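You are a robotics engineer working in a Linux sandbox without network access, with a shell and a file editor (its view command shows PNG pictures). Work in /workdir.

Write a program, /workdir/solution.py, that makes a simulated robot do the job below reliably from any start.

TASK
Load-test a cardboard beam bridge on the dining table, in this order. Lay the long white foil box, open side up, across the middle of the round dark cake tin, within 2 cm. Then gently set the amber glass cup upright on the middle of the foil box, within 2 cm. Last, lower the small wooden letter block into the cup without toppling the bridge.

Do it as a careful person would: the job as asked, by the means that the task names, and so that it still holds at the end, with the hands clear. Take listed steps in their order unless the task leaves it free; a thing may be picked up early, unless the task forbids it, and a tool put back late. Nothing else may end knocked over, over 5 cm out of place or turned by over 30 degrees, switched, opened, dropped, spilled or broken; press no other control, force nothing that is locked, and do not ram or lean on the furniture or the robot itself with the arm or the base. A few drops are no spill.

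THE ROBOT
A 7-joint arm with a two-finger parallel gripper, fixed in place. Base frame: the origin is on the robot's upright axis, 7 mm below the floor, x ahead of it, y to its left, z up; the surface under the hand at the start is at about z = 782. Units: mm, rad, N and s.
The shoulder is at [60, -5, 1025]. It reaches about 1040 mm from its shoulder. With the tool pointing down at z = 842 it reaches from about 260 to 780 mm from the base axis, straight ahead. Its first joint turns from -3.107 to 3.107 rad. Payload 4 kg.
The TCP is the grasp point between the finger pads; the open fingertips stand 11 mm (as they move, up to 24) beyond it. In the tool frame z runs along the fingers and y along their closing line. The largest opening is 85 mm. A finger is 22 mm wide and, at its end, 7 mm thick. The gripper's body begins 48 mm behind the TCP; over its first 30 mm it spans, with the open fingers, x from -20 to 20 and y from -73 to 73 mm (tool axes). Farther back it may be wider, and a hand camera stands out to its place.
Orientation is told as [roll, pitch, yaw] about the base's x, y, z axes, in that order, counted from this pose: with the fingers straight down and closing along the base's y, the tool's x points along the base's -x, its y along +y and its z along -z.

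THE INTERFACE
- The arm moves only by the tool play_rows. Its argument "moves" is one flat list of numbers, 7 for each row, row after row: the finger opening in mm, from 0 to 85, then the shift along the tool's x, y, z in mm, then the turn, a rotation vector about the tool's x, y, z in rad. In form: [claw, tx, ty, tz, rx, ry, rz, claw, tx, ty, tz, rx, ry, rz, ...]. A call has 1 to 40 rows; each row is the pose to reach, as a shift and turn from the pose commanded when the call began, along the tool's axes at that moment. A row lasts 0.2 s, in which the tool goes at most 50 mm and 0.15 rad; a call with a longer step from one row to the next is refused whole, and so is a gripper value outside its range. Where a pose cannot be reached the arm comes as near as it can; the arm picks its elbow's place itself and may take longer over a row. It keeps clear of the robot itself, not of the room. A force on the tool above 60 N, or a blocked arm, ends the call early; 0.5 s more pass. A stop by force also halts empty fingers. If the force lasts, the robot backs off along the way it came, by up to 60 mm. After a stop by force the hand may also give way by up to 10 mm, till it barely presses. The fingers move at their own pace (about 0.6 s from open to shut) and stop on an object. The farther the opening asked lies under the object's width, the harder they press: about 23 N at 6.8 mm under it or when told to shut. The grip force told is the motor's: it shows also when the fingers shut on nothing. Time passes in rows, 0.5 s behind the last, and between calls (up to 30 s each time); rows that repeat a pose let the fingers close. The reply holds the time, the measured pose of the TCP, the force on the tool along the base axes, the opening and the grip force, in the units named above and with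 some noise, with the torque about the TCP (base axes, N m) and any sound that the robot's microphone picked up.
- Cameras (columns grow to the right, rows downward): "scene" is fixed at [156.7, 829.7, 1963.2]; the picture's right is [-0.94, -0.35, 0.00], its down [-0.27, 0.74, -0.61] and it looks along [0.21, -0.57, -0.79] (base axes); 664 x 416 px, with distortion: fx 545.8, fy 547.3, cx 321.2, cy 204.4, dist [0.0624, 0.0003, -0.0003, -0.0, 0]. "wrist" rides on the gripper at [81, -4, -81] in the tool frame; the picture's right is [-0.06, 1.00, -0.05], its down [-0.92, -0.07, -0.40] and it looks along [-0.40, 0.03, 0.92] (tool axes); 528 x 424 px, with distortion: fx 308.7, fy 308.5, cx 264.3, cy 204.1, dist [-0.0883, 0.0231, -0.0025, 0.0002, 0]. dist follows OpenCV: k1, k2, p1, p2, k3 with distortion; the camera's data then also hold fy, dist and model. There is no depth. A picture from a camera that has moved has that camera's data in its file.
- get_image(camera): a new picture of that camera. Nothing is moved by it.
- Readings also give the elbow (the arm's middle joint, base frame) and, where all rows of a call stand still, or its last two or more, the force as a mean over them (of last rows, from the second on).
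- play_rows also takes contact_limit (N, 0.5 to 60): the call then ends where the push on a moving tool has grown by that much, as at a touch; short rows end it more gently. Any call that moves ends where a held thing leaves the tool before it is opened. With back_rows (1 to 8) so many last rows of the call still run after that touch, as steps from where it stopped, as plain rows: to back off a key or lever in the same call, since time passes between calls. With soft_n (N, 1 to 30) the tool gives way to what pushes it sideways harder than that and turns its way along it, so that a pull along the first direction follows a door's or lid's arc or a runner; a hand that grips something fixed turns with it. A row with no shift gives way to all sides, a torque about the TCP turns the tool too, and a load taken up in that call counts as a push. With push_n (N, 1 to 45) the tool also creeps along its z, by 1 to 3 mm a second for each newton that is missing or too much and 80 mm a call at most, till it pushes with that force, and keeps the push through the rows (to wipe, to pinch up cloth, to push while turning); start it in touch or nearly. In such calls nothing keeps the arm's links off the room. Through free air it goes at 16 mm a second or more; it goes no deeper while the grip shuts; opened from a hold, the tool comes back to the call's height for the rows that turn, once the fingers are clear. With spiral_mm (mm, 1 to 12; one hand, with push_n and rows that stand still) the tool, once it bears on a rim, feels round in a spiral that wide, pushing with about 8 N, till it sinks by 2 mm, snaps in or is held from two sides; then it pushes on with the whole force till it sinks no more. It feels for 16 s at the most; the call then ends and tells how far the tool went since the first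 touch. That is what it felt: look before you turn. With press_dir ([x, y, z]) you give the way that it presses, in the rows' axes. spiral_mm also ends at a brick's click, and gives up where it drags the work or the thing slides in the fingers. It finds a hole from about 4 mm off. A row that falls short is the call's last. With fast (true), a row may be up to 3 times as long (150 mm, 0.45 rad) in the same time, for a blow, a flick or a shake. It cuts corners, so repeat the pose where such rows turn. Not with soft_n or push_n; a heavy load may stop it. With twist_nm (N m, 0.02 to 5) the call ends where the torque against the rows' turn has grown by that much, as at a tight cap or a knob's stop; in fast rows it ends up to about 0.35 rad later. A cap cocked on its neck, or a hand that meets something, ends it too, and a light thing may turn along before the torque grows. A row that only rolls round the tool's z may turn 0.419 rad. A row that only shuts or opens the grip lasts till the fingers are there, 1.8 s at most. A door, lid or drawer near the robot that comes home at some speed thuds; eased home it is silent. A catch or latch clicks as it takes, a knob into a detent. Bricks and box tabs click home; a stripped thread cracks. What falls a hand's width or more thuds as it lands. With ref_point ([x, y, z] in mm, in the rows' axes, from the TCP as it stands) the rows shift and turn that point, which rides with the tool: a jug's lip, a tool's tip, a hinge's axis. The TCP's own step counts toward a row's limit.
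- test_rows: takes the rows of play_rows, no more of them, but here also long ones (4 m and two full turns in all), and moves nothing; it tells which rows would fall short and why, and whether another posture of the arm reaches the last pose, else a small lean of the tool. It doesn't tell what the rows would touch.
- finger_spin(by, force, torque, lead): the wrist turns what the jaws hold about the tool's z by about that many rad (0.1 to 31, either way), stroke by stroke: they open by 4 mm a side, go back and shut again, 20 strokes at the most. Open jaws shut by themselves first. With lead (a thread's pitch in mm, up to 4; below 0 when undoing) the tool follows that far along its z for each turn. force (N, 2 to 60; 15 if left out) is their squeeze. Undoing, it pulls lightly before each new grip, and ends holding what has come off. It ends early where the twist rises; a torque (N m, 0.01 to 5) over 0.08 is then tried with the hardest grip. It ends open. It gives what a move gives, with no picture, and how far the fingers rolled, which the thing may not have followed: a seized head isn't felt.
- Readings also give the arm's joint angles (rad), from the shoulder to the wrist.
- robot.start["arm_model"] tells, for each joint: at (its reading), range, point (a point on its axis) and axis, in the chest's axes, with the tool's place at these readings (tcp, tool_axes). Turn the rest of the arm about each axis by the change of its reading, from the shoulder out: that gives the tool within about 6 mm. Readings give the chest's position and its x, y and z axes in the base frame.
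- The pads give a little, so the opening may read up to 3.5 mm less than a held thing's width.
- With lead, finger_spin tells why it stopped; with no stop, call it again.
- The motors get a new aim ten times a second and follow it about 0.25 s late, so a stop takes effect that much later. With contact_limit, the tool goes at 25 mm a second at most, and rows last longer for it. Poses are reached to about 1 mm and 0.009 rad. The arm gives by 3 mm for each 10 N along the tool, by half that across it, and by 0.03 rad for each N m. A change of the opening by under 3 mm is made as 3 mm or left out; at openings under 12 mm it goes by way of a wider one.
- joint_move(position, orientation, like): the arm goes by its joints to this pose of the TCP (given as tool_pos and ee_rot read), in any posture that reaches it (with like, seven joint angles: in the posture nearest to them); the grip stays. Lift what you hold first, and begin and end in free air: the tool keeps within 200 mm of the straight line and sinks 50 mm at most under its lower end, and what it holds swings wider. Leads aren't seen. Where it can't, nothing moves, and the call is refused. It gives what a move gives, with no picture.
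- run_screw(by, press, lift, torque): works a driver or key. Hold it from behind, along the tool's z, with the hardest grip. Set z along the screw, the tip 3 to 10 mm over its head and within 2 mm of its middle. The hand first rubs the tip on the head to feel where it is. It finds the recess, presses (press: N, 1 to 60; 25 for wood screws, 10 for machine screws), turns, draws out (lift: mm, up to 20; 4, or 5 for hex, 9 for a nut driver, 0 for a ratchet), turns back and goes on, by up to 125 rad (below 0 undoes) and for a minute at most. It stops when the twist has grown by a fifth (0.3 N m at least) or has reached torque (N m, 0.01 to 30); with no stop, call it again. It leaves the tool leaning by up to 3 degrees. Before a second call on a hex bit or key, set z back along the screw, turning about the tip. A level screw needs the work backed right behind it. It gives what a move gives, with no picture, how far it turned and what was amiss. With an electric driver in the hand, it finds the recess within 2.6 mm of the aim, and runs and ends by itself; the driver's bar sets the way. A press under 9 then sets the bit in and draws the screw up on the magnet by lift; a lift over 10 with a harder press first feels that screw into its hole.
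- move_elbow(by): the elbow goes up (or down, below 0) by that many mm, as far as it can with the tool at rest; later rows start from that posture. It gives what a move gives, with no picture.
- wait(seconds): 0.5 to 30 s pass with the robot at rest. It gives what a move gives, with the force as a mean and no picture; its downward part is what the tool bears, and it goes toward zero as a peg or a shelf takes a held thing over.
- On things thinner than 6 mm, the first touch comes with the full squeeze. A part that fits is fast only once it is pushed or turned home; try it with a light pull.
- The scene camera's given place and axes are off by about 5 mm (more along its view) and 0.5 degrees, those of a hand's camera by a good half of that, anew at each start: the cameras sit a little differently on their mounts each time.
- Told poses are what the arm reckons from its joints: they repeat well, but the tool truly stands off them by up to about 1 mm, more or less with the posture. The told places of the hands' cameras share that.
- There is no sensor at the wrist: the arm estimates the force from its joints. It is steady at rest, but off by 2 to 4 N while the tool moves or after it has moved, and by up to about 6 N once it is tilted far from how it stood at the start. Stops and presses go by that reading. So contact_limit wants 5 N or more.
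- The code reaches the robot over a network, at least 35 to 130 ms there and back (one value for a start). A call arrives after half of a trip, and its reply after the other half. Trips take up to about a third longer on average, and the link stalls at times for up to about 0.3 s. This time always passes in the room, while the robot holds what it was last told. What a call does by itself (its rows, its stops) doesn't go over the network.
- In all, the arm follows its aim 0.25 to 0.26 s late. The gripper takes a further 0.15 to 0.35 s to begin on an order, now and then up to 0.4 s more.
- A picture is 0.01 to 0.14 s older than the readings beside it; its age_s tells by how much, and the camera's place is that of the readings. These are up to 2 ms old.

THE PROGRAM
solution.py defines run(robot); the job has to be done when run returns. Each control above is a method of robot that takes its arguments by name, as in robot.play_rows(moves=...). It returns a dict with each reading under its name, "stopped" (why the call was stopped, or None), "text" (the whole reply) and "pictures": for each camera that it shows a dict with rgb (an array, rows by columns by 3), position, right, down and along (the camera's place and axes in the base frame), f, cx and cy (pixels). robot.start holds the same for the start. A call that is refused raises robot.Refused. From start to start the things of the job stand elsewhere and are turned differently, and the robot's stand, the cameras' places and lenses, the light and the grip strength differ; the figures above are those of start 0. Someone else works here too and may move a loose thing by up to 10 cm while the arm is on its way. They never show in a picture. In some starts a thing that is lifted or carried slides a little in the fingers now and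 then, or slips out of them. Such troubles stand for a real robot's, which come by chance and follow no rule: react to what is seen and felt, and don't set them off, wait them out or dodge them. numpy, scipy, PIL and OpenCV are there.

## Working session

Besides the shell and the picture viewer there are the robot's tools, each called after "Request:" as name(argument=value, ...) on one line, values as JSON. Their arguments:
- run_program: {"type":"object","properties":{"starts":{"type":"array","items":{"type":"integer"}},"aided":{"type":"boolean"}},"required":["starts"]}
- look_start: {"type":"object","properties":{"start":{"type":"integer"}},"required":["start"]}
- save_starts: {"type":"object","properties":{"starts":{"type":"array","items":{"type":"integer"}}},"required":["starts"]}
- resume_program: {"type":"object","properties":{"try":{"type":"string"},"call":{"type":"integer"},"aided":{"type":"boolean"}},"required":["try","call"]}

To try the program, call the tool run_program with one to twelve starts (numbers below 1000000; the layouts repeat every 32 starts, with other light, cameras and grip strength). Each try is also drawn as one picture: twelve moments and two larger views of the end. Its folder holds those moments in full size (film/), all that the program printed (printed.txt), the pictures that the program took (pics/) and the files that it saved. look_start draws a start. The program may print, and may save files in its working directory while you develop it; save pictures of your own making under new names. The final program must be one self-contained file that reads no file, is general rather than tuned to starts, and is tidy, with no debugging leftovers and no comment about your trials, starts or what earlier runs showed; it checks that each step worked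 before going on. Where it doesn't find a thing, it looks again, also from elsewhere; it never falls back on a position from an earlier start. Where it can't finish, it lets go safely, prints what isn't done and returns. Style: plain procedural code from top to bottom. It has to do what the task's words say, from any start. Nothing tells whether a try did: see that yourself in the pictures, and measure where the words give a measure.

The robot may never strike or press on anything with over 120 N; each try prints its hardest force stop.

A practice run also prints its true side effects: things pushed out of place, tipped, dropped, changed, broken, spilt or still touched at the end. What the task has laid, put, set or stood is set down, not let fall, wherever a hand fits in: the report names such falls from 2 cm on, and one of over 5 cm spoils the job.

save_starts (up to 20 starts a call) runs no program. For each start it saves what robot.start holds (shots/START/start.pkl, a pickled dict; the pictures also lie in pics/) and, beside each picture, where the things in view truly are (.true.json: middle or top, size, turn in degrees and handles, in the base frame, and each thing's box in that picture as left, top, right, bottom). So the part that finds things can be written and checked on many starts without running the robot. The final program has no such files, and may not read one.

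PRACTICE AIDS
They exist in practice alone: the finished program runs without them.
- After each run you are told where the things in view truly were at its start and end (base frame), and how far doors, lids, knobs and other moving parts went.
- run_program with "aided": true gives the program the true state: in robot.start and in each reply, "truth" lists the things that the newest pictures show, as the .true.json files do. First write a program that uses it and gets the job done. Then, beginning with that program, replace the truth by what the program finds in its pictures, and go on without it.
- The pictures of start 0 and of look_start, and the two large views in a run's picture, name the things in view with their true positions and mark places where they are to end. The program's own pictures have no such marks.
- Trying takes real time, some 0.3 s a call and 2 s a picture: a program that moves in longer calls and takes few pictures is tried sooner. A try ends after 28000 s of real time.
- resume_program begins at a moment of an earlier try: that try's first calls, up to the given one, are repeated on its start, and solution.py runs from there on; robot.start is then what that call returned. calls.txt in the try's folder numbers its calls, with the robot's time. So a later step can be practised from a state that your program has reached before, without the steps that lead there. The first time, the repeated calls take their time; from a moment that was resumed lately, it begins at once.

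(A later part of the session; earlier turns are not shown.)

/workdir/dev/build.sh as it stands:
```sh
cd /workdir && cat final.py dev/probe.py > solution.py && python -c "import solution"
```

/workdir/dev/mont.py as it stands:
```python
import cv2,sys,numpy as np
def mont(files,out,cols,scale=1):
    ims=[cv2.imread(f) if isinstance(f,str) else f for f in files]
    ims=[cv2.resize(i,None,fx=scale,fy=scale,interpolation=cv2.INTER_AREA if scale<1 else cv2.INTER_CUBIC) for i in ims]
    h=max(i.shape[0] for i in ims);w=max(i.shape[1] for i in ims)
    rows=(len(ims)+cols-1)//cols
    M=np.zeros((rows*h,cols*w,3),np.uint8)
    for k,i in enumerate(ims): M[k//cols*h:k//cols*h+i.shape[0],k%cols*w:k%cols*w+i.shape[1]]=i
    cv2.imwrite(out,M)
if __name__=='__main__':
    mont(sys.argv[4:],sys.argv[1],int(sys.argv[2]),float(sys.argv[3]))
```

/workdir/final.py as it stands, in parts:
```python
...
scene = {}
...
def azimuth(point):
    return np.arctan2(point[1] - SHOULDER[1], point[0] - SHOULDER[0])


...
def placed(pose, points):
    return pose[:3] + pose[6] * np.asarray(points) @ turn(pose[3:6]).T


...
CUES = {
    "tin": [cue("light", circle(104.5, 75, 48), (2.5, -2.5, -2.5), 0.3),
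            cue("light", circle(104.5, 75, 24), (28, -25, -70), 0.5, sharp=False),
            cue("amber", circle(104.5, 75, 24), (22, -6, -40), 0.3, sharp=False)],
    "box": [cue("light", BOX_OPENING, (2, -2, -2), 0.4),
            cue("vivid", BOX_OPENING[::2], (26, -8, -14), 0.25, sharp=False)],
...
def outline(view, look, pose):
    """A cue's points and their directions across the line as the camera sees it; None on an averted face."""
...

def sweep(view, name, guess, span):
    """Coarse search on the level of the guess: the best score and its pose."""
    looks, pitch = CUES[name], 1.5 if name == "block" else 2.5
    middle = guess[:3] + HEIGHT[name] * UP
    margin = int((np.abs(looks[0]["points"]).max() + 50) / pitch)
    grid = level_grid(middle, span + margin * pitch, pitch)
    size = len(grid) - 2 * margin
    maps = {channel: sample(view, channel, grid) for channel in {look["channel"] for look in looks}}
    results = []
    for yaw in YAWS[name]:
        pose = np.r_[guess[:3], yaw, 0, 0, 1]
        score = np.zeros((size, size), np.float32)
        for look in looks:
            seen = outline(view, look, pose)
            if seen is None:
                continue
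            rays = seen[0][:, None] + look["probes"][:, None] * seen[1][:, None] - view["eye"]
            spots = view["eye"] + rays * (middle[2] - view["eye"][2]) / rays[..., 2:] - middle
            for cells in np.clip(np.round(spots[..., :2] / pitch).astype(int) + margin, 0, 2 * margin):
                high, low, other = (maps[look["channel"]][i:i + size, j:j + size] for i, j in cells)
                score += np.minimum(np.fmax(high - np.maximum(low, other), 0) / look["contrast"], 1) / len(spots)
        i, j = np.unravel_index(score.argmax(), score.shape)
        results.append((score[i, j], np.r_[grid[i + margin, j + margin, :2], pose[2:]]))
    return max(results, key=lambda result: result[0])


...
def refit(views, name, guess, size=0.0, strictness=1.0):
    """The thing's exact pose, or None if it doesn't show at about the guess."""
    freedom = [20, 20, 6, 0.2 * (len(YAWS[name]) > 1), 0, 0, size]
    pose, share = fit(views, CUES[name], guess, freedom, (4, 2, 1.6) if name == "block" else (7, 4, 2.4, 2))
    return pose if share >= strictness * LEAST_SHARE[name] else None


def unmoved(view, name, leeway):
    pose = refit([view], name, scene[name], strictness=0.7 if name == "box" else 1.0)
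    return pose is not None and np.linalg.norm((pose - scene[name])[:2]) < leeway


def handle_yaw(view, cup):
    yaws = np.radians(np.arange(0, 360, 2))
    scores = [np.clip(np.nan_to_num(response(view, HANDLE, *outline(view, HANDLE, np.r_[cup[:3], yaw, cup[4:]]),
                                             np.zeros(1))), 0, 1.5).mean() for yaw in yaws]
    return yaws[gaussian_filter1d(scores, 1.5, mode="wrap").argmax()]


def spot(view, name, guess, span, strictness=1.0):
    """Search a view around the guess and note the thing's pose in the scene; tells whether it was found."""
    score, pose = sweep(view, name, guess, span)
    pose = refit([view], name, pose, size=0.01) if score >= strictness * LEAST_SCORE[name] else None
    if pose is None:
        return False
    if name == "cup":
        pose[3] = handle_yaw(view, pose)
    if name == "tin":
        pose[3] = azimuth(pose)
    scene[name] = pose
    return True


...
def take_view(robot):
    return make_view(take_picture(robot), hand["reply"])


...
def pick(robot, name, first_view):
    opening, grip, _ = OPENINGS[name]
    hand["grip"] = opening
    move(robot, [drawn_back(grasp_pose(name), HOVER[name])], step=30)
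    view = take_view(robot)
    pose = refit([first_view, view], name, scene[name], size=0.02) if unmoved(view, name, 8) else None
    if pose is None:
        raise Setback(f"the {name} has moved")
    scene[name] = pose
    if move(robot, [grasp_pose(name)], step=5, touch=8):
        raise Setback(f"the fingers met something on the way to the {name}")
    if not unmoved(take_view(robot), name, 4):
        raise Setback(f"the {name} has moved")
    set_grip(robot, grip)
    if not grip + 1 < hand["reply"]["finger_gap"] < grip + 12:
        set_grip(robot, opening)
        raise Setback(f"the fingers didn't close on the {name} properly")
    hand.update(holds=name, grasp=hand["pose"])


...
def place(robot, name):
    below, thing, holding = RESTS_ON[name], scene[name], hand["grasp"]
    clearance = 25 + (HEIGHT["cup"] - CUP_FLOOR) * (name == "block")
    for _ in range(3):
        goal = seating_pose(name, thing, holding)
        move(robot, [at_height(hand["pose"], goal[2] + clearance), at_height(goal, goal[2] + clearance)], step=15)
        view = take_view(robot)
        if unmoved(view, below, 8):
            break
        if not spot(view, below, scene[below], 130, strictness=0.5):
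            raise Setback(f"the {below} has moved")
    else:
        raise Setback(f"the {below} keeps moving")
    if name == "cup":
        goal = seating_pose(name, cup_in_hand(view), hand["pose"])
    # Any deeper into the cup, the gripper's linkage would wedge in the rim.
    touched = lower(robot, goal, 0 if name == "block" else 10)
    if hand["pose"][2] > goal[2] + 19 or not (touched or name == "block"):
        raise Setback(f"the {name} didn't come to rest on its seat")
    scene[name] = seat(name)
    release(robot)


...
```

```bash
cd /workdir && cut -c1-175 runs/007_start12/printed.txt | grep -v '^ *$' | grep -v picture | sed -n '18,200p' | cut -c1-150; grep -E "Setback|Stopping|Not done|Done|CRASH|While" runs/007_start{14,27}/printed.txt | sort | uniq -c
```

```text
    sweep block span 400 score 1.06 [676.8   85.7  778.     0.87]
#9 play 25.3 [569.4, 324.1, 1173.4] [-0.093, 0.133, 3.135] F [-0.8, 0.3, 1.0] g 85.1 0.0 j7 -0.613 
    sweep tin span 160 score 2.05 [572.3 354.7 778.    0. ]
    fit tin 1 share 0.79 [570.66 354.43 774.89   0.     0.     0.     1.  ] shift [-1.64 -0.27 -3.11]
#11 play 27.4 [560.1, 349.1, 1171.2] [0.002, 0.159, -2.534] F [-2.1, -1.6, 0.6] g 85.1 0.1 j7 -0.058 
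    sweep tin span 160 score 1.97 [570.66 354.43 778.     0.  ]
    fit tin 1 share 0.71 [569.64 353.65 775.26   0.     0.     0.     1.  ] shift [-1.02 -0.78 -2.74]
    sweep box span 60 score 0.62 [622.14 298.65 849.99   0.13]
    fit box 1 share 0.03 [618.38 297.22 849.79   0.1    0.     0.     1.  ] shift [-3.76 -1.43 -0.2 ]
#13 play 32.7 [556.7, -44.9, 1086.1] [0.007, -0.002, 1.415] F [0.9, -0.7, 0.1] g 85.1 0.1 j7 -1.588 
    sweep box span 160 score 1.70 [558.3  -25.4  778.     1.41]
    fit box 1 share 1.00 [557.26 -25.37 780.89   1.4    0.     0.     1.  ] shift [-1.04  0.03  2.89]
    sweep cup span 60 score 0.08 [607.26 -85.37 829.03   0.  ]
    PICK box
#15 play 35.1 [556.8, -25.9, 891.6] [0.004, 0.003, 1.407] F [-0.8, -0.6, 1.2] g 85.1 0.0 j7 -1.632 
    fit box 1 share 1.00 [555.69 -24.26 780.27   1.4    0.     0.     1.  ] shift [-1.57  1.11 -0.62]
    fit box 2 share 1.00 [555.05 -24.66 779.88   1.4    0.     0.     1.01] shift [-2.21  0.71 -1.01]
#17 play 39.2 [556.7, -24.1, 811.5] [-0.003, -0.004, 1.398] F [0.0, -1.0, 0.8] g 85.1 0.1 j7 -1.616 
    fit box 1 share 0.79 [555.78 -24.8  781.99   1.39   0.     0.     1.01] shift [ 0.73 -0.14  2.1 ]
#19 play 41.2 [556.4, -24.0, 811.7] [-0.007, -0.004, 1.398] F [-0.4, -1.0, 1.7] g 47.3 24.6 j7 -1.616 
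#20 play 48.5 [567.1, 353.6, 906.6] [-0.007, -0.002, -2.539] F [0.9, 0.5, -2.2] g 47.3 24.4 j7 -0.211 
    fit tin 1 share 0.67 [571.57 352.29 774.8    0.61   0.     0.     1.  ] shift [ 1.93 -1.37 -0.46]
#22 play 49.4 [568.3, 354.9, 901.7] [-0.004, -0.009, -2.541] F [0.9, 0.4, -1.0] g 47.3 24.5 j7 -0.211 
#23 play 53.2 [568.9, 354.3, 889.7] [-0.007, 0.0, -2.539] F [0.5, -0.1, -1.2] g 47.3 24.6 j7 -0.213 stopped in row 16: the force on the tool
    LOWER box True [0.68 0.15 7.89]
#24 play 54.9 [568.8, 354.4, 889.6] [-0.007, 0.0, -2.541] F [0.3, -0.5, 0.3] g 70.8 0.0 j7 -0.215 
#25 play 56.9 [569.0, 353.5, 950.1] [-0.009, 0.002, -2.539] F [0.4, -0.3, -0.3] g 70.8 0.0 j7 -0.185 
#26 play 58.7 [570.8, 354.8, 1171.1] [-0.012, 0.189, -2.541] F [1.4, -0.2, 1.3] g 70.8 0.1 j7 -0.087 
#27 play 60.2 [558.3, 347.6, 1170.6] [0.001, 0.159, -2.531] F [0.9, -0.6, 1.1] g 85.1 0.0 j7 -0.089 
    sweep tin span 160 score 1.73 [569.64 353.65 778.     0.  ]
    fit tin 1 share 0.83 [569.41 353.34 773.69   0.     0.     0.     0.99] shift [-0.23 -0.32 -4.31]
    sweep box span 60 score 1.18 [569.41 358.34 848.28   0.6 ]
    fit box 1 share 1.00 [568.79 357.62 848.73   0.61   0.     0.     1.  ] shift [-0.63 -0.72  0.45]
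    sweep cup span 60 score 0.05 [571.29 372.62 896.75   0.  ]
#29 play 65.9 [686.1, -92.4, 1005.5] [0.0, 0.003, 1.568] F [0.2, -0.4, -0.8] g 85.1 0.1 j7 -1.461 
    sweep cup span 160 score 0.75 [ 683.3 -102.9  778.     0. ]
    fit cup 1 share 1.00 [ 684.25 -104.19  777.75    0.      0.      0.      1.  ] shift [ 0.95 -1.29 -0.25]
#31 play 66.8 [685.3, -92.1, 1027.5] [-0.001, 0.003, 1.568] F [-0.1, -0.2, 1.4] g 85.1 0.1 j7 -1.457 
#32 play 70.5 [695.3, -105.8, 1004.8] [-0.004, 0.002, -0.028] F [0.0, 0.0, -0.6] g 85.1 0.1 j7 -2.96 
    sweep cup span 160 score 0.87 [ 684.25 -106.69  778.      0.  ]
    fit cup 1 share 0.97 [ 684.28 -105.71  778.47    0.      0.      0.      1.  ] shift [0.03 0.98 0.47]
    PICK cup
#34 play 72.0 [686.8, -43.1, 903.1] [-0.096, 0.0, -0.03] F [-1.3, -0.8, 1.7] g 35.6 0.0 j7 -3.061 
    fit cup 1 share 0.94 [ 683.91 -104.23  779.6     4.4     0.      0.      1.  ] shift [-0.37  1.48  1.13]
    fit cup 2 share 0.95 [ 683.87 -103.89  779.04    4.4     0.      0.      1.  ] shift [-0.41  1.83  0.57]
#36 play 74.6 [685.0, -44.8, 853.3] [-0.1, -0.003, -0.021] F [1.2, -2.1, 0.3] g 35.6 0.1 j7 -2.983 
    fit cup 1 share 0.97 [ 683.57 -103.84  780.18    4.4     0.      0.      1.  ] shift [-0.31  0.04  1.14]
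#38 play 76.8 [685.3, -45.1, 853.8] [-0.101, -0.005, -0.023] F [0.1, -2.9, 1.1] g 4.8 23.9 j7 -2.985 
#39 play 84.6 [525.6, 306.8, 997.5] [-0.103, -0.007, 2.471] F [-2.4, -0.8, -1.5] g 3.1 22.3 j7 -1.307 
    fit box 1 share 0.53 [566.94 357.9  846.61   0.61   0.     0.     1.  ] shift [-1.85  0.28 -2.12]
    fit other 1 share 0.91 [525.27 306.41 992.02   6.92   0.04  -0.01   1.  ] shift [-0.33 -0.39 -5.48]
#41 play 85.4 [526.7, 307.8, 997.6] [-0.063, 0.01, 2.447] F [-3.4, -0.9, -0.9] g 3.1 21.8 j7 -1.347 
#42 play 90.2 [525.2, 307.2, 978.1] [-0.059, 0.009, 2.438] F [-1.8, -3.4, 0.6] g 3.1 21.9 j7 -1.36 stopped in row 21: the force on the tool
    LOWER cup True [-0.79 -0.46  1.13]
#43 play 92.1 [525.8, 308.0, 978.2] [-0.059, 0.009, 2.438] F [-2.0, -3.0, 1.2] g 30.0 0.1 j7 -1.36 
#44 play 93.9 [522.7, 304.8, 1037.5] [-0.059, 0.008, 2.44] F [-2.3, -0.4, -0.5] g 30.0 0.1 j7 -1.346 
#45 play 95.3 [523.6, 304.3, 1168.9] [-0.059, 0.009, 2.439] F [0.5, -0.6, -0.4] g 30.0 0.0 j7 -1.323 
#46 play 98.2 [558.9, 348.3, 1170.5] [-0.007, 0.16, -2.532] F [1.5, -2.2, -0.7] g 85.1 0.0 j7 -0.065 
    sweep tin span 160 score 1.14 [569.41 353.34 778.     0.  ]
    fit tin 1 share 0.69 [569.16 353.34 773.86   0.     0.     0.     0.99] shift [-0.26  0.01 -4.14]
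    sweep box span 60 score 1.08 [569.16 358.34 848.47   0.6 ]
    fit box 1 share 0.92 [568.66 358.11 849.54   0.61   0.     0.     1.  ] shift [-0.5  -0.24  1.07]
    sweep cup span 60 score 0.84 [561.16 353.11 897.6    0.  ]
    fit cup 1 share 0.99 [562.16 353.79 898.27   0.     0.     0.     1.  ] shift [1.   0.68 0.67]
    sweep block span 60 score 0.58 [619.16 397.29 903.28   1.22]
    fit block 1 share 0.00 [619.89 395.84 903.25   1.22   0.     0.     1.  ] shift [ 0.73 -1.45 -0.03]
#48 play 105.2 [687.0, 94.0, 949.4] [-0.003, -0.005, 0.871] F [-0.8, -1.0, 2.3] g 85.1 0.1 j7 -2.398 
    sweep block span 160 score 1.50 [675.3   82.7  778.     0.87]
    fit block 1 share 1.00 [674.37  82.25 778.66   0.91   0.     0.     1.  ] shift [-0.93 -0.45  0.66]
    PICK block
#50 play 106.5 [674.4, 82.5, 872.9] [0.002, 0.007, 0.911] F [-0.3, -0.4, -0.2] g 60.5 0.0 j7 -2.34 
    fit block 1 share 1.00 [674.05  82.46 778.52   0.91   0.     0.     1.  ] shift [-0.32  0.2  -0.14]
    fit block 2 share 1.00 [674.02  82.6  778.44   0.91   0.     0.     1.  ] shift [-0.34  0.35 -0.23]
#52 play 109.1 [674.0, 82.5, 822.1] [0.002, 0.0, 0.911] F [-0.9, -1.5, 1.9] g 60.5 0.0 j7 -2.332 
    fit block 1 share 1.00 [673.32  82.68 778.98   0.91   0.     0.     1.  ] shift [-0.7   0.08  0.55]
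#54 play 111.5 [673.8, 82.6, 823.0] [0.002, 0.0, 0.911] F [-1.1, -1.8, 1.5] g 34.7 25.2 j7 -2.332 
#55 play 119.2 [559.9, 353.4, 1047.1] [0.002, 0.003, 2.232] F [0.6, 0.3, -0.6] g 34.7 25.3 j7 -1.581 
    fit cup 1 share 0.81 [563.27 353.08 896.74   0.66   0.     0.     1.  ] shift [ 1.11 -0.71 -1.53]
#57 play 123.1 [562.0, 353.8, 968.4] [0.002, 0.004, 2.231] F [0.2, 0.8, 0.6] g 34.7 25.4 j7 -1.595 
#58 play 127.5 [562.5, 353.7, 947.6] [0.003, -0.005, 2.239] F [1.5, 0.4, 1.6] g 34.7 25.5 j7 -1.585 
    LOWER block False [ 0.39  0.13 -0.24]
#59 play 129.2 [562.5, 353.7, 947.7] [0.003, -0.005, 2.239] F [1.3, 0.4, 1.7] g 40.0 0.0 j7 -1.585 
#60 play 131.0 [562.4, 353.2, 1007.8] [0.003, -0.005, 2.239] F [-0.5, 0.0, 0.3] g 40.0 0.0 j7 -1.571 
#61 play 132.5 [562.6, 353.4, 1169.6] [-0.178, 0.004, 2.239] F [-0.7, -1.3, 1.0] g 40.0 0.1 j7 -1.553 
#62 play 135.9 [558.5, 347.5, 1169.0] [-0.002, 0.161, -2.532] F [0.3, 0.1, -0.5] g 85.1 0.1 j7 -0.077 
    sweep tin span 160 score 1.24 [569.16 353.34 778.     0.  ]
    fit tin 1 share 0.69 [569.54 353.37 773.87   0.     0.     0.     0.99] shift [ 0.38  0.02 -4.13]
    sweep box span 60 score 1.04 [569.54 358.37 848.47   0.6 ]
    fit box 1 share 0.81 [568.72 357.81 849.48   0.61   0.     0.     1.  ] shift [-0.83 -0.55  1.01]
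    sweep cup span 60 score 0.86 [563.72 352.81 897.54   0.  ]
    fit cup 1 share 0.99 [562.37 353.65 898.29   0.     0.     0.     1.  ] shift [-1.34  0.84  0.75]
    sweep block span 60 score 1.13 [562.37 353.65 903.29   0.7 ]
    fit block 1 share 0.12 [561.86 354.35 902.66   0.67   0.     0.     1.  ] shift [-0.51  0.7  -0.64]
#64 play 140.1 [554.6, 365.5, 1074.7] [0.0, 0.002, 2.223] F [-1.3, 0.1, 2.7] g 85.1 0.0 j7 -1.602 
    sweep block span 60 score 1.50 [563.66 353.79 903.28   0.7 ]
    fit block 1 share 1.00 [563.96 354.52 902.33   0.67   0.     0.     1.  ] shift [ 0.3   0.73 -0.94]
Done. Off the middle: box 5 mm, cup 1 mm, block 2 mm.
.
      1 runs/007_start14/printed.txt:Not done: placing the cup, the block.
     11 runs/007_start14/printed.txt:Setback: the box has moved.
      1 runs/007_start27/printed.txt:Not done: placing the box, the cup, the block.
     11 runs/007_start27/printed.txt:Setback: the box has moved.
      1 runs/007_start27/printed.txt:Setback: the box is not between the fingers.
```

```bash
cd /workdir && grep -v '^ *$' runs/007_start14/printed.txt | awk '/LOWER box/{f=1} f' | head -64 | grep -v "play" | cut -c1-190; echo; grep -v '^ *$' runs/007_start27/printed.txt | awk '/PICK box/{f=1} f' | head -62 | cut -c1-160
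```

```text
    LOWER box True [ 0.35 -0.4  -0.04]
#28 picture box:[528.0, 441.0, 871.0] 43.0 0 tin:[527.0, 439.0, 809.0] 180.0 0 cup:[687.0, -17.0, 818.0] -102.0 0 block:[660.0, 184.0, 795.0] 120.0 0
    sweep tin span 160 score 1.93 [528.16 441.44 776.     0.  ]
    fit tin 1 share 0.83 [527.66 440.62 772.97   0.     0.     0.     1.  ] shift [-0.5  -0.82 -3.03]
    sweep box span 60 score 1.19 [527.66 443.12 847.67   0.76]
    fit box 1 share 0.92 [528.24 443.33 848.55   0.76   0.     0.     1.  ] shift [0.58 0.2  0.88]
    sweep cup span 60 score 0.06 [528.24 463.33 896.6    0.  ]
#30 picture box:[528.0, 441.0, 871.0] 43.0 0 tin:[527.0, 439.0, 809.0] 180.0 0 cup:[687.0, -17.0, 818.0] -102.0 0 block:[660.0, 184.0, 795.0] 120.0 0
    sweep cup span 160 score 0.76 [689.3   1.1 776.    0. ]
    fit cup 1 share 0.94 [690.11   0.32 776.07   0.     0.     0.     1.  ] shift [ 0.81 -0.78  0.07]
#33 picture box:[528.0, 441.0, 871.0] 43.0 0 tin:[527.0, 439.0, 809.0] 180.0 0 cup:[687.0, -17.0, 818.0] -102.0 0 block:[660.0, 184.0, 795.0] 120.0 0
    sweep cup span 160 score 0.83 [687.61   0.32 776.     0.  ]
    fit cup 1 share 1.00 [688.83   0.99 776.5    0.     0.     0.     1.  ] shift [1.23 0.67 0.5 ]
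    PICK cup
#35 picture box:[528.0, 441.0, 871.0] 43.0 0 tin:[527.0, 439.0, 809.0] 180.0 0 cup:[687.0, -17.0, 818.0] -102.0 0 block:[660.0, 184.0, 795.0] 120.0 0
    fit cup 1 share 1.00 [689.65   1.35 777.01   4.5    0.     0.     1.  ] shift [0.82 0.35 0.51]
    fit cup 2 share 1.00 [689.82   1.38 776.66   4.5    0.     0.     1.  ] shift [0.98 0.39 0.16]
#37 picture box:[528.0, 441.0, 871.0] 43.0 0 tin:[527.0, 439.0, 809.0] 180.0 0 cup:[687.0, -17.0, 818.0] -102.0 0 block:[660.0, 184.0, 795.0] 120.0 0
    fit cup 1 share 1.00 [689.53   1.37 777.49   4.5    0.     0.     1.  ] shift [-0.29 -0.01  0.83]
#40 picture box:[528.0, 441.0, 871.0] 43.0 0 tin:[527.0, 439.0, 809.0] 180.0 0 cup:[534.0, 455.0, 959.0] 51.0 2 block:[660.0, 184.0, 795.0] 120.0 0
    fit box 1 share 0.55 [519.87 439.55 837.75   0.75   0.     0.     1.  ] shift [ -8.37  -3.78 -10.8 ]
    sweep box span 130 score 0.77 [553.24 388.33 848.55   0.76]
    fit box 1 share 0.48 [546.66 382.72 849.98   0.76   0.     0.     1.  ] shift [-6.58 -5.6   1.43]
#42 picture box:[528.0, 441.0, 871.0] 43.0 0 tin:[527.0, 439.0, 809.0] 180.0 0 cup:[552.0, 393.0, 962.0] 51.0 2 block:[660.0, 184.0, 795.0] 120.0 0
    fit box 1 share 0.24 [544.86 384.62 848.88   0.75   0.     0.     1.  ] shift [-1.8  1.9 -1.1]
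    sweep box span 130 score 0.72 [491.66 310.22 849.98   0.47]
    fit box 1 share 0.21 [490.31 309.21 851.49   0.48   0.     0.     1.  ] shift [-1.35 -1.01  1.51]
Setback: the box has moved.
    LOWER cup True [ 0.  -0.1  4.7]
#51 picture box:[528.0, 441.0, 871.0] 43.0 0 tin:[527.0, 439.0, 809.0] 180.0 0 cup:[690.0, -19.0, 818.0] -95.0 0 block:[660.0, 184.0, 795.0] 120.0 0
    sweep tin span 160 score 1.93 [527.66 440.62 776.     0.  ]
    fit tin 1 share 0.85 [528.05 440.36 773.11   0.     0.     0.     1.  ] shift [ 0.39 -0.27 -2.89]
    sweep box span 60 score 1.19 [528.05 442.86 847.82   0.76]
    fit box 1 share 0.89 [528.33 443.   848.64   0.76   0.     0.     1.  ] shift [0.29 0.14 0.81]
    sweep cup span 60 score 0.06 [528.33 463.   896.68   0.  ]
#53 picture box:[528.0, 441.0, 871.0] 43.0 0 tin:[527.0, 439.0, 809.0] 180.0 0 cup:[690.0, -19.0, 818.0] -95.0 0 block:[660.0, 184.0, 795.0] 120.0 0
    sweep cup span 160 score 1.00 [689.82  -1.12 776.     0.  ]
    fit cup 1 share 1.00 [689.77  -1.33 776.49   0.     0.     0.     1.  ] shift [-0.05 -0.21  0.49]
    PICK cup
#55 picture box:[528.0, 441.0, 871.0] 43.0 0 tin:[527.0, 439.0, 809.0] 180.0 0 cup:[690.0, -19.0, 818.0] -95.0 0 block:[660.0, 184.0, 795.0] 120.0 0
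    fit cup 1 share 1.00 [690.56  -1.03 776.78   4.64   0.     0.     1.  ] shift [0.8  0.3  0.29]
    fit cup 2 share 1.00 [690.55  -0.91 776.86   4.64   0.     0.     1.  ] shift [0.79 0.41 0.37]

    PICK box
#15 play 28.9 [538.4, -28.5, 883.9] [-0.007, -0.002, -3.053] F [0.1, 0.1, -1.1] g 85.2 0.1 j7 0.038 
#16 picture box:[538.0, -31.0, 795.0] 5.0 0 tin:[630.0, 328.0, 804.0] 94.0 0 cup:[669.0, -146.0, 812.0] -113.0 0 block:[677.0, 49.0, 789.0] -171.0 0
    fit box 1 share 0.97 [537.27 -29.63 772.79   0.09   0.     0.     1.  ] shift [-1.12 -0.43  0.24]
    fit box 2 share 0.97 [538.54 -29.68 774.32   0.09   0.     0.     1.  ] shift [ 0.15 -0.48  1.77]
#17 play 32.9 [539.1, -29.6, 805.0] [0.0, 0.002, -3.044] F [0.9, 0.7, -0.6] g 85.2 0.0 j7 0.0 
#18 picture box:[538.0, -31.0, 795.0] 5.0 0 tin:[630.0, 328.0, 804.0] 94.0 0 cup:[669.0, -146.0, 812.0] -113.0 0 block:[677.0, 49.0, 789.0] -171.0 0
    fit box 1 share 0.93 [538.47 -28.86 771.05   0.09   0.     0.     1.  ] shift [-0.07  0.81 -3.27]
#19 play 36.0 [539.1, -29.8, 805.9] [0.002, 0.003, -3.046] F [-0.2, 0.4, 3.4] g 44.8 30.8 j7 -0.002 
#20 play 42.9 [629.8, 319.9, 899.0] [0.003, 0.002, -2.63] F [-0.6, 0.0, -1.9] g 51.2 0.1 j7 -0.101 stopped in row 32: the held thing left t
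Setback: the box is not between the fingers.
#21 play 44.5 [629.6, 320.5, 958.2] [0.003, 0.002, -2.629] F [0.3, 0.0, -2.1] g 42.8 0.0 j7 -0.082 
#22 play 46.4 [630.1, 320.0, 1162.0] [0.004, 0.262, -2.629] F [0.3, 0.0, -1.3] g 42.4 0.0 j7 -0.049 
#23 play 47.9 [607.7, 333.4, 1161.7] [-0.003, 0.263, -2.62] F [0.0, -0.7, -1.0] g 84.8 0.0 j7 -0.087 
#24 picture box:[620.0, 313.0, 865.0] 30.0 0 tin:[631.0, 328.0, 804.0] 94.0 0 cup:[669.0, -146.0, 812.0] -113.0 0 block:[677.0, 49.0, 789.0] -171.0 0
    sweep tin span 160 score 1.80 [631.74 328.74 770.     0.  ]
    fit tin 1 share 0.83 [631.96 328.99 767.09   0.     0.     0.     1.  ] shift [ 0.22  0.25 -2.91]
    sweep box span 60 score 1.31 [619.46 313.99 841.8    0.52]
    fit box 1 share 0.92 [619.74 313.71 842.9    0.53   0.     0.     1.  ] shift [ 0.28 -0.29  1.1 ]
#25 play 49.2 [604.6, 321.6, 1149.8] [0.008, 0.199, -2.611] F [0.9, -0.4, -0.7] g 84.8 0.1 j7 -0.063 
#26 picture box:[620.0, 313.0, 865.0] 30.0 0 tin:[631.0, 328.0, 804.0] 94.0 0 cup:[669.0, -146.0, 812.0] -113.0 0 block:[677.0, 49.0, 789.0] -171.0 0
    sweep box span 60 score 1.27 [619.74 313.71 842.9    0.52]
    fit box 1 share 0.97 [619.43 313.68 843.22   0.53   0.     0.     1.  ] shift [-0.31 -0.02  0.32]
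    sweep cup span 60 score 0.14 [626.93 343.68 891.24   0.  ]
    PICK box
#27 play 51.5 [619.2, 314.4, 955.2] [0.002, 0.001, -2.611] F [-0.5, -0.3, -1.1] g 84.8 0.1 j7 -0.065 
#28 picture box:[620.0, 313.0, 865.0] 30.0 0 tin:[631.0, 328.0, 804.0] 94.0 0 cup:[669.0, -146.0, 812.0] -113.0 0 block:[677.0, 49.0, 789.0] -171.0 0
    fit box 1 share 0.97 [605.74 305.57 833.67   0.53   0.     0.     1.  ] shift [-13.69  -8.11  -9.54]
Setback: the box has moved.
#29 play 53.3 [619.1, 314.6, 1014.0] [0.002, 0.001, -2.611] F [0.2, -0.9, -1.9] g 84.8 0.0 j7 -0.044 
#30 play 54.8 [619.8, 313.4, 1160.3] [0.003, 0.227, -2.611] F [-0.4, -0.3, -2.5] g 84.8 0.0 j7 -0.024 
#31 play 55.8 [607.9, 333.7, 1160.6] [-0.002, 0.258, -2.614] F [-0.8, -1.1, -1.4] g 84.8 0.2 j7 -0.073 
#32 picture box:[620.0, 313.0, 865.0] 30.0 0 tin:[631.0, 328.0, 804.0] 94.0 0 cup:[669.0, -146.0, 812.0] -113.0 0 block:[677.0, 49.0, 789.0] -171.0 0
    sweep tin span 160 score 1.79 [631.96 328.99 770.     0.  ]
    fit tin 1 share 0.85 [631.92 329.16 767.25   0.     0.     0.     1.  ] shift [-0.04  0.16 -2.75]
    sweep box span 60 score 1.30 [619.42 314.16 841.97   0.52]
    fit box 1 share 1.00 [620.01 314.01 843.26   0.53   0.     0.     1.  ] shift [ 0.59 -0.15  1.3 ]
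#33 play 57.1 [605.9, 323.3, 1150.4] [0.007, 0.207, -2.611] F [0.4, -0.4, -1.9] g 84.8 0.1 j7 -0.058 
#34 picture box:[620.0, 313.0, 865.0] 30.0 0 tin:[631.0, 328.0, 804.0] 94.0 0 cup:[669.0, -146.0, 812.0] -113.0 0 block:[677.0, 49.0, 789.0] -171.0 0
    sweep box span 60 score 1.30 [620.01 314.01 843.26   0.52]
    fit box 1 share 0.92 [619.72 313.84 843.26   0.53   0.     0.     1.  ] shift [-0.29 -0.17 -0.01]
    sweep cup span 60 score 0.12 [627.22 346.34 891.26   0.  ]
    PICK box
#35 play 59.4 [618.9, 313.4, 953.5] [0.0, -0.005, -2.618] F [-0.2, -0.4, -0.4] g 84.8 0.0 j7 -0.073 
#36 picture box:[620.0, 313.0, 865.0] 30.0 0 tin:[631.0, 328.0, 804.0] 94.0 0 cup:[669.0, -146.0, 812.0] -113.0 0 block:[677.0, 49.0, 789.0] -171.0 0
    fit box 1 share 0.97 [606.3  306.08 834.07   0.53   0.     0.     1.  ] shift [-13.42  -7.76  -9.19]
Setback: the box has moved.
#37 play 61.2 [618.1, 313.9, 1013.5] [0.0, -0.003, -2.616] F [0.5, -0.5, -1.5] g 84.8 0.0 j7 -0.052 
#38 play 62.7 [618.8, 312.6, 1161.2] [0.0, 0.227, -2.617] F [-0.3, -0.5, -2.1] g 84.8 0.1 j7 -0.033 
#39 play 63.7 [608.1, 334.2, 1159.1] [0.004, 0.258, -2.618] F [-0.5, 0.2, -1.7] g 84.8 0.1 j7 -0.084 
#40 picture box:[620.0, 313.0, 865.0] 30.0 0 tin:[631.0, 328.0, 804.0] 94.0 0 cup:[669.0, -146.0, 812.0] -113.0 0 block:[677.0, 49.0, 789.0] -171.0 0
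    sweep tin span 160 score 1.80 [631.92 329.16 770.     0.  ]
    fit tin 1 share 0.85 [631.74 329.11 767.05   0.     0.     0.     1.  ] shift [-0.19 -0.04 -2.95]
    sweep box span 60 score 1.29 [619.24 314.11 841.75   0.52]
    fit box 1 share 0.89 [619.86 313.94 842.91   0.53   0.     0.     1.  ] shift [ 0.63 -0.18  1.15]
#41 play 65.0 [605.3, 322.8, 1149.9] [0.003, 0.201, -2.609] F [0.4, -0.2, 0.5] g 84.8 0.0 j7 -0.058 
#42 picture box:[620.0, 313.0, 865.0] 30.0 0 tin:[631.0, 328.0, 804.0] 94.0 0 cup:[669.0, -146.0, 812.0] -113.0 0 block:[677.0, 49.0, 789.0] -171.0 0
    sweep box span 60 score 1.30 [619.86 313.94 842.91   0.52]
    fit box 1 share 0.97 [619.3  313.49 843.05   0.53   0.     0.     1.  ] shift [-0.56 -0.45  0.14]
    sweep cup span 60 score 0.12 [626.8  343.49 891.06   0.  ]
    PICK box
#43 play 67.3 [618.8, 314.7, 954.2] [0.0, -0.002, -2.613] F [-0.1, 0.4, -1.5] g 84.8 0.3 j7 -0.073 
```

```bash
cd /workdir && python - <<'EOF'
s=open('final.py').read()
a=s.index('def unmoved'); b=s.index('def handle_yaw')
s=s[:a]+'''def unmoved(view, name, leeway):
    """Whether a thing's outline still shows within the leeway of where it was."""
    pose = refit([view], name, scene[name], strictness=0.7 if name == "box" else 1.0)
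    if pose is None:
        return False
    points, across = outline(view, CUES[name][0], scene[name])
    shifts = np.sum((placed(pose, CUES[name][0]["points"]) - points) * across, 1)
    return np.percentile(np.abs(shifts), 70) < leeway


'''+s[b:]
a=s.index('def handle_yaw'); b=s.index('def spot'); h=s[a:b]; s=s[:a]+s[b:]
s=s.replace('def sweep(',h+'def sweep(')
s=s.replace('''    if name == "cup":
        pose[3] = handle_yaw(view, pose)
    if name == "tin":
        pose[3] = azimuth(pose)
    scene[name] = pose
''','''    scene[name] = pose
''')
s=s.replace('''    return max(results, key=lambda result: result[0])
''','''    score, pose = max(results, key=lambda result: result[0])
    if name == "cup":
        pose[3] = handle_yaw(view, pose)
    if name == "tin":
        pose[3] = azimuth(pose)  # the bridge is to point away from the robot
    return score, pose
''')
s=s.replace('''        if not spot(view, below, scene[below], 130, strictness=0.5):''','''        if below != "tin" or not spot(view, below, scene[below], 130, strictness=0.5):''')
s=s.replace("unmoved(view, name, 8)","unmoved(view, name, 6)").replace("unmoved(view, below, 8)","unmoved(view, below, 6)").replace("unmoved(take_view(robot), name, 4)","unmoved(take_view(robot), name, 3)")
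open('final.py','w').write(s)
EOF
sh dev/build.sh; python dev/mont.py /tmp/a.png 1 0.6 runs/007_start12/film.png
```

```text
(no output)
```

View /tmp/a.png

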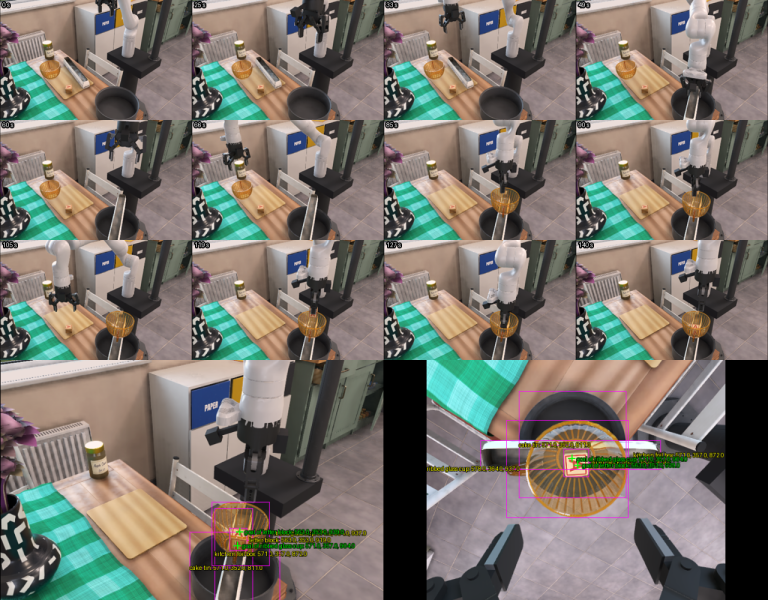

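Request:
run_program(starts=[14,27,15,16,17,18,19,20,21,22,23,24], aided=true)

```text
start 14: the program ran to its end; ended at 140 s after 58 calls; force stops 0; side effects: foil box broken; picture: runs/008_start14/film.png
truly, at the start (base frame, mm): kitchen foil box middle [544.0, 74.0, 801.0], turned -101.0 degrees; cake tin middle [527.0, 439.0, 809.0], turned 180.0 degrees; ribbed glass cup middle [687.0, -17.0, 818.0], turned -102.0 degrees; letter block middle [660.0, 184.0, 795.0], turned 120.0 degrees; wooden place mat middle [620.0, 90.0, 775.0], turned -84.0 degrees
truly, at the end (base frame, mm): kitchen foil box middle [527.0, 441.0, 871.0], turned 43.0 degrees; cake tin middle [527.0, 439.0, 809.0], turned 180.0 degrees; ribbed glass cup middle [534.0, 453.0, 936.0], turned 46.0 degrees; letter block middle [521.0, 443.0, 917.0], turned 136.0 degrees

start 27: the program ran to its end; ended at 135 s after 62 calls; force stops 0; side effects: none; picture: runs/008_start27/film.png
truly, at the start (base frame, mm): kitchen foil box middle [538.0, -31.0, 795.0], turned 5.0 degrees; cake tin middle [630.0, 328.0, 804.0], turned 94.0 degrees; ribbed glass cup middle [669.0, -146.0, 812.0], turned -113.0 degrees; letter block middle [677.0, 49.0, 789.0], turned -171.0 degrees; gas cylinder middle [546.0, -362.0, 934.0], turned -48.0 degrees; wooden place mat middle [619.0, -35.0, 769.0], turned -95.0 degrees
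truly, at the end (base frame, mm): kitchen foil box middle [632.0, 329.0, 865.0], turned 30.0 degrees; cake tin middle [630.0, 328.0, 804.0], turned 94.0 degrees; ribbed glass cup middle [641.0, 338.0, 930.0], turned 33.0 degrees; letter block middle [626.0, 329.0, 912.0], turned -148.0 degrees

start 15: the program ran to its end; ended at 146 s after 61 calls; force stops 0; side effects: none; picture: runs/008_start15/film.png
truly, at the start (base frame, mm): kitchen foil box middle [483.0, 20.0, 801.0], turned -114.0 degrees; cake tin middle [524.0, 418.0, 809.0], turned -96.0 degrees; ribbed glass cup middle [630.0, -57.0, 818.0], turned -103.0 degrees; letter block middle [604.0, 133.0, 794.0], turned -44.0 degrees
truly, at the end (base frame, mm): kitchen foil box middle [525.0, 419.0, 871.0], turned 42.0 degrees; cake tin middle [524.0, 418.0, 809.0], turned -96.0 degrees; ribbed glass cup middle [532.0, 427.0, 936.0], turned 41.0 degrees; letter block middle [519.0, 416.0, 917.0], turned -48.0 degrees

start 16: the program ran to its end; ended at 187 s after 88 calls; force stops 0; side effects: none; picture: runs/008_start16/film.png
truly, at the start (base frame, mm): kitchen foil box middle [503.0, -24.0, 810.0], turned -84.0 degrees; cake tin middle [550.0, 351.0, 819.0], turned -112.0 degrees; ribbed glass cup middle [637.0, -121.0, 827.0], turned -109.0 degrees; letter block middle [611.0, 83.0, 804.0], turned 71.0 degrees
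truly, at the end (base frame, mm): kitchen foil box middle [550.0, 350.0, 880.0], turned 36.0 degrees; cake tin middle [550.0, 351.0, 819.0], turned -112.0 degrees; ribbed glass cup middle [561.0, 355.0, 945.0], turned 31.0 degrees; letter block middle [546.0, 345.0, 927.0], turned 123.0 degrees

start 17: the program ran to its end; ended at 134 s after 58 calls; force stops 0; side effects: none; picture: runs/008_start17/film.png
truly, at the start (base frame, mm): kitchen foil box middle [546.0, 95.0, 809.0], turned -86.0 degrees; cake tin middle [535.0, 460.0, 817.0], turned 4.0 degrees; ribbed glass cup middle [693.0, 17.0, 826.0], turned -102.0 degrees; letter block middle [662.0, 204.0, 803.0], turned -179.0 degrees; preserve jar middle [566.0, -189.0, 827.0], turned -166.0 degrees
truly, at the end (base frame, mm): kitchen foil box middle [534.0, 465.0, 879.0], turned 45.0 degrees; cake tin middle [535.0, 460.0, 817.0], turned 4.0 degrees; ribbed glass cup middle [540.0, 474.0, 944.0], turned 44.0 degrees; letter block middle [527.0, 462.0, 925.0], turned -136.0 degrees
truly, parts that move: right table leaf slides from 0 (shut) to 250 (open) mm: 0 at the start, 0 to 0 on the way, 0 at the end; left table leaf slides from 0 (shut) to 250 (open) mm: 0 at the start, 0 to 0 on the way, 0 at the end

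start 18: the program ran to its end; ended at 141 s after 65 calls; force stops 0; side effects: none; picture: runs/008_start18/film.png
truly, at the start (base frame, mm): kitchen foil box middle [479.0, 61.0, 805.0], turned 94.0 degrees; cake tin middle [466.0, 419.0, 813.0], turned -169.0 degrees; ribbed glass cup middle [628.0, -15.0, 822.0], turned -102.0 degrees; letter block middle [596.0, 183.0, 798.0], turned 47.0 degrees; wooden place mat middle [558.0, 85.0, 778.0], turned -84.0 degrees
truly, at the end (base frame, mm): kitchen foil box middle [466.0, 420.0, 875.0], turned -134.0 degrees; cake tin middle [466.0, 419.0, 813.0], turned -169.0 degrees; ribbed glass cup middle [479.0, 433.0, 940.0], turned 46.0 degrees; letter block middle [466.0, 423.0, 921.0], turned 46.0 degrees
truly, parts that move: right table leaf slides from 0 (shut) to 250 (open) mm: 0 at the start, 0 to 0 on the way, 0 at the end

start 19: the program ran to its end; ended at 128 s after 58 calls; force stops 0; side effects: none; picture: runs/008_start19/film.png
truly, at the start (base frame, mm): kitchen foil box middle [502.0, 65.0, 796.0], turned -102.0 degrees; cake tin middle [568.0, 427.0, 804.0], turned 75.0 degrees; ribbed glass cup middle [656.0, -40.0, 813.0], turned -104.0 degrees; letter block middle [624.0, 176.0, 789.0], turned -48.0 degrees; juice bottle middle [510.0, -238.0, 877.0], turned 68.0 degrees; wooden place mat middle [591.0, 77.0, 769.0], turned -86.0 degrees
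truly, at the end (base frame, mm): kitchen foil box middle [569.0, 428.0, 865.0], turned 41.0 degrees; cake tin middle [568.0, 427.0, 804.0], turned 75.0 degrees; ribbed glass cup middle [575.0, 434.0, 930.0], turned 40.0 degrees; letter block middle [561.0, 423.0, 912.0], turned -49.0 degrees
truly, parts that move: right table leaf slides from 0 (shut) to 250 (open) mm: 0 at the start, 0 to 0 on the way, 0 at the end; left table leaf slides from 0 (shut) to 250 (open) mm: 0 at the start, 0 to 0 on the way, 0 at the end

start 20: the program ran to its end; ended at 136 s after 61 calls; force stops 0; side effects: none; picture: runs/008_start20/film.png
truly, at the start (base frame, mm): kitchen foil box middle [469.0, 9.0, 802.0], turned -105.0 degrees; cake tin middle [535.0, 372.0, 811.0], turned -13.0 degrees; ribbed glass cup middle [608.0, -111.0, 819.0], turned -111.0 degrees; letter block middle [611.0, 87.0, 796.0], turned -151.0 degrees
truly, at the end (base frame, mm): kitchen foil box middle [535.0, 374.0, 872.0], turned 38.0 degrees; cake tin middle [535.0, 372.0, 811.0], turned -13.0 degrees; ribbed glass cup middle [540.0, 381.0, 937.0], turned 42.0 degrees; letter block middle [526.0, 369.0, 919.0], turned -138.0 degrees
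truly, parts that move: left table leaf slides from 0 (shut) to 250 (open) mm: 0 at the start, 0 to 0 on the way, 0 at the end

start 21: the program ran to its end; ended at 167 s after 72 calls; force stops 0; side effects: none; picture: runs/008_start21/film.png
truly, at the start (base frame, mm): kitchen foil box middle [471.0, 69.0, 795.0], turned -97.0 degrees; cake tin middle [511.0, 423.0, 803.0], turned -175.0 degrees; ribbed glass cup middle [622.0, -18.0, 812.0], turned -103.0 degrees; letter block middle [598.0, 180.0, 788.0], turned -52.0 degrees
truly, at the end (base frame, mm): kitchen foil box middle [511.0, 426.0, 864.0], turned 44.0 degrees; cake tin middle [511.0, 423.0, 803.0], turned -175.0 degrees; ribbed glass cup middle [515.0, 435.0, 929.0], turned 45.0 degrees; letter block middle [598.0, 180.0, 788.0], turned -52.0 degrees; gas cylinder middle [553.0, -245.0, 933.0], turned 4.0 degrees
truly, parts that move: right table leaf slides from 0 (shut) to 250 (open) mm: 0 at the start, 0 to 0 on the way, 0 at the end; left table leaf slides from 0 (shut) to 250 (open) mm: 0 at the start, 0 to 0 on the way, 0 at the end

start 22: the program ran to its end; ended at 157 s after 65 calls; force stops 0; side effects: none; picture: runs/008_start22/film.png
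truly, at the start (base frame, mm): kitchen foil box middle [553.0, -47.0, 805.0], turned 73.0 degrees; cake tin middle [602.0, 345.0, 814.0], turned 17.0 degrees; ribbed glass cup middle [676.0, -149.0, 823.0], turned -112.0 degrees; letter block middle [668.0, 50.0, 799.0], turned 16.0 degrees
truly, at the end (base frame, mm): kitchen foil box middle [602.0, 345.0, 876.0], turned -147.0 degrees; cake tin middle [602.0, 345.0, 814.0], turned 17.0 degrees; ribbed glass cup middle [612.0, 351.0, 941.0], turned 34.0 degrees; letter block middle [668.0, 50.0, 799.0], turned 16.0 degrees

start 23: the program ran to its end; ended at 156 s after 70 calls; force stops 0; side effects: none; picture: runs/008_start23/film.png
truly, at the start (base frame, mm): kitchen foil box middle [476.0, 28.0, 812.0], turned -105.0 degrees; cake tin middle [511.0, 401.0, 821.0], turned -118.0 degrees; ribbed glass cup middle [612.0, -61.0, 829.0], turned -110.0 degrees; letter block middle [591.0, 134.0, 806.0], turned 73.0 degrees; preserve jar middle [458.0, -266.0, 848.0], turned -152.0 degrees; wooden place mat middle [556.0, 47.0, 786.0], turned -92.0 degrees
truly, at the end (base frame, mm): kitchen foil box middle [512.0, 402.0, 882.0], turned 41.0 degrees; cake tin middle [511.0, 401.0, 821.0], turned -118.0 degrees; ribbed glass cup middle [519.0, 411.0, 947.0], turned 46.0 degrees; letter block middle [505.0, 399.0, 929.0], turned 138.0 degrees
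truly, parts that move: right table leaf slides from 0 (shut) to 250 (open) mm: 0 at the start, 0 to 0 on the way, 0 at the end; left table leaf slides from 0 (shut) to 250 (open) mm: 0 at the start, 0 to 0 on the way, 0 at the end

start 24: the program ran to its end; ended at 136 s after 58 calls; force stops 0; side effects: none; picture: runs/008_start24/film.png
truly, at the start (base frame, mm): kitchen foil box middle [550.0, -65.0, 812.0], turned 63.0 degrees; cake tin middle [610.0, 284.0, 821.0], turned 157.0 degrees; ribbed glass cup middle [666.0, -180.0, 829.0], turned -114.0 degrees; letter block middle [688.0, 16.0, 806.0], turned -153.0 degrees; wooden place mat middle [625.0, -61.0, 786.0], turned -96.0 degrees
truly, at the end (base frame, mm): kitchen foil box middle [610.0, 285.0, 883.0], turned -153.0 degrees; cake tin middle [610.0, 284.0, 821.0], turned 157.0 degrees; ribbed glass cup middle [621.0, 290.0, 948.0], turned 27.0 degrees; letter block middle [605.0, 284.0, 929.0], turned -152.0 degrees
truly, parts that move: right table leaf slides from 0 (shut) to 250 (open) mm: 0 at the start, 0 to 0 on the way, 0 at the end
```

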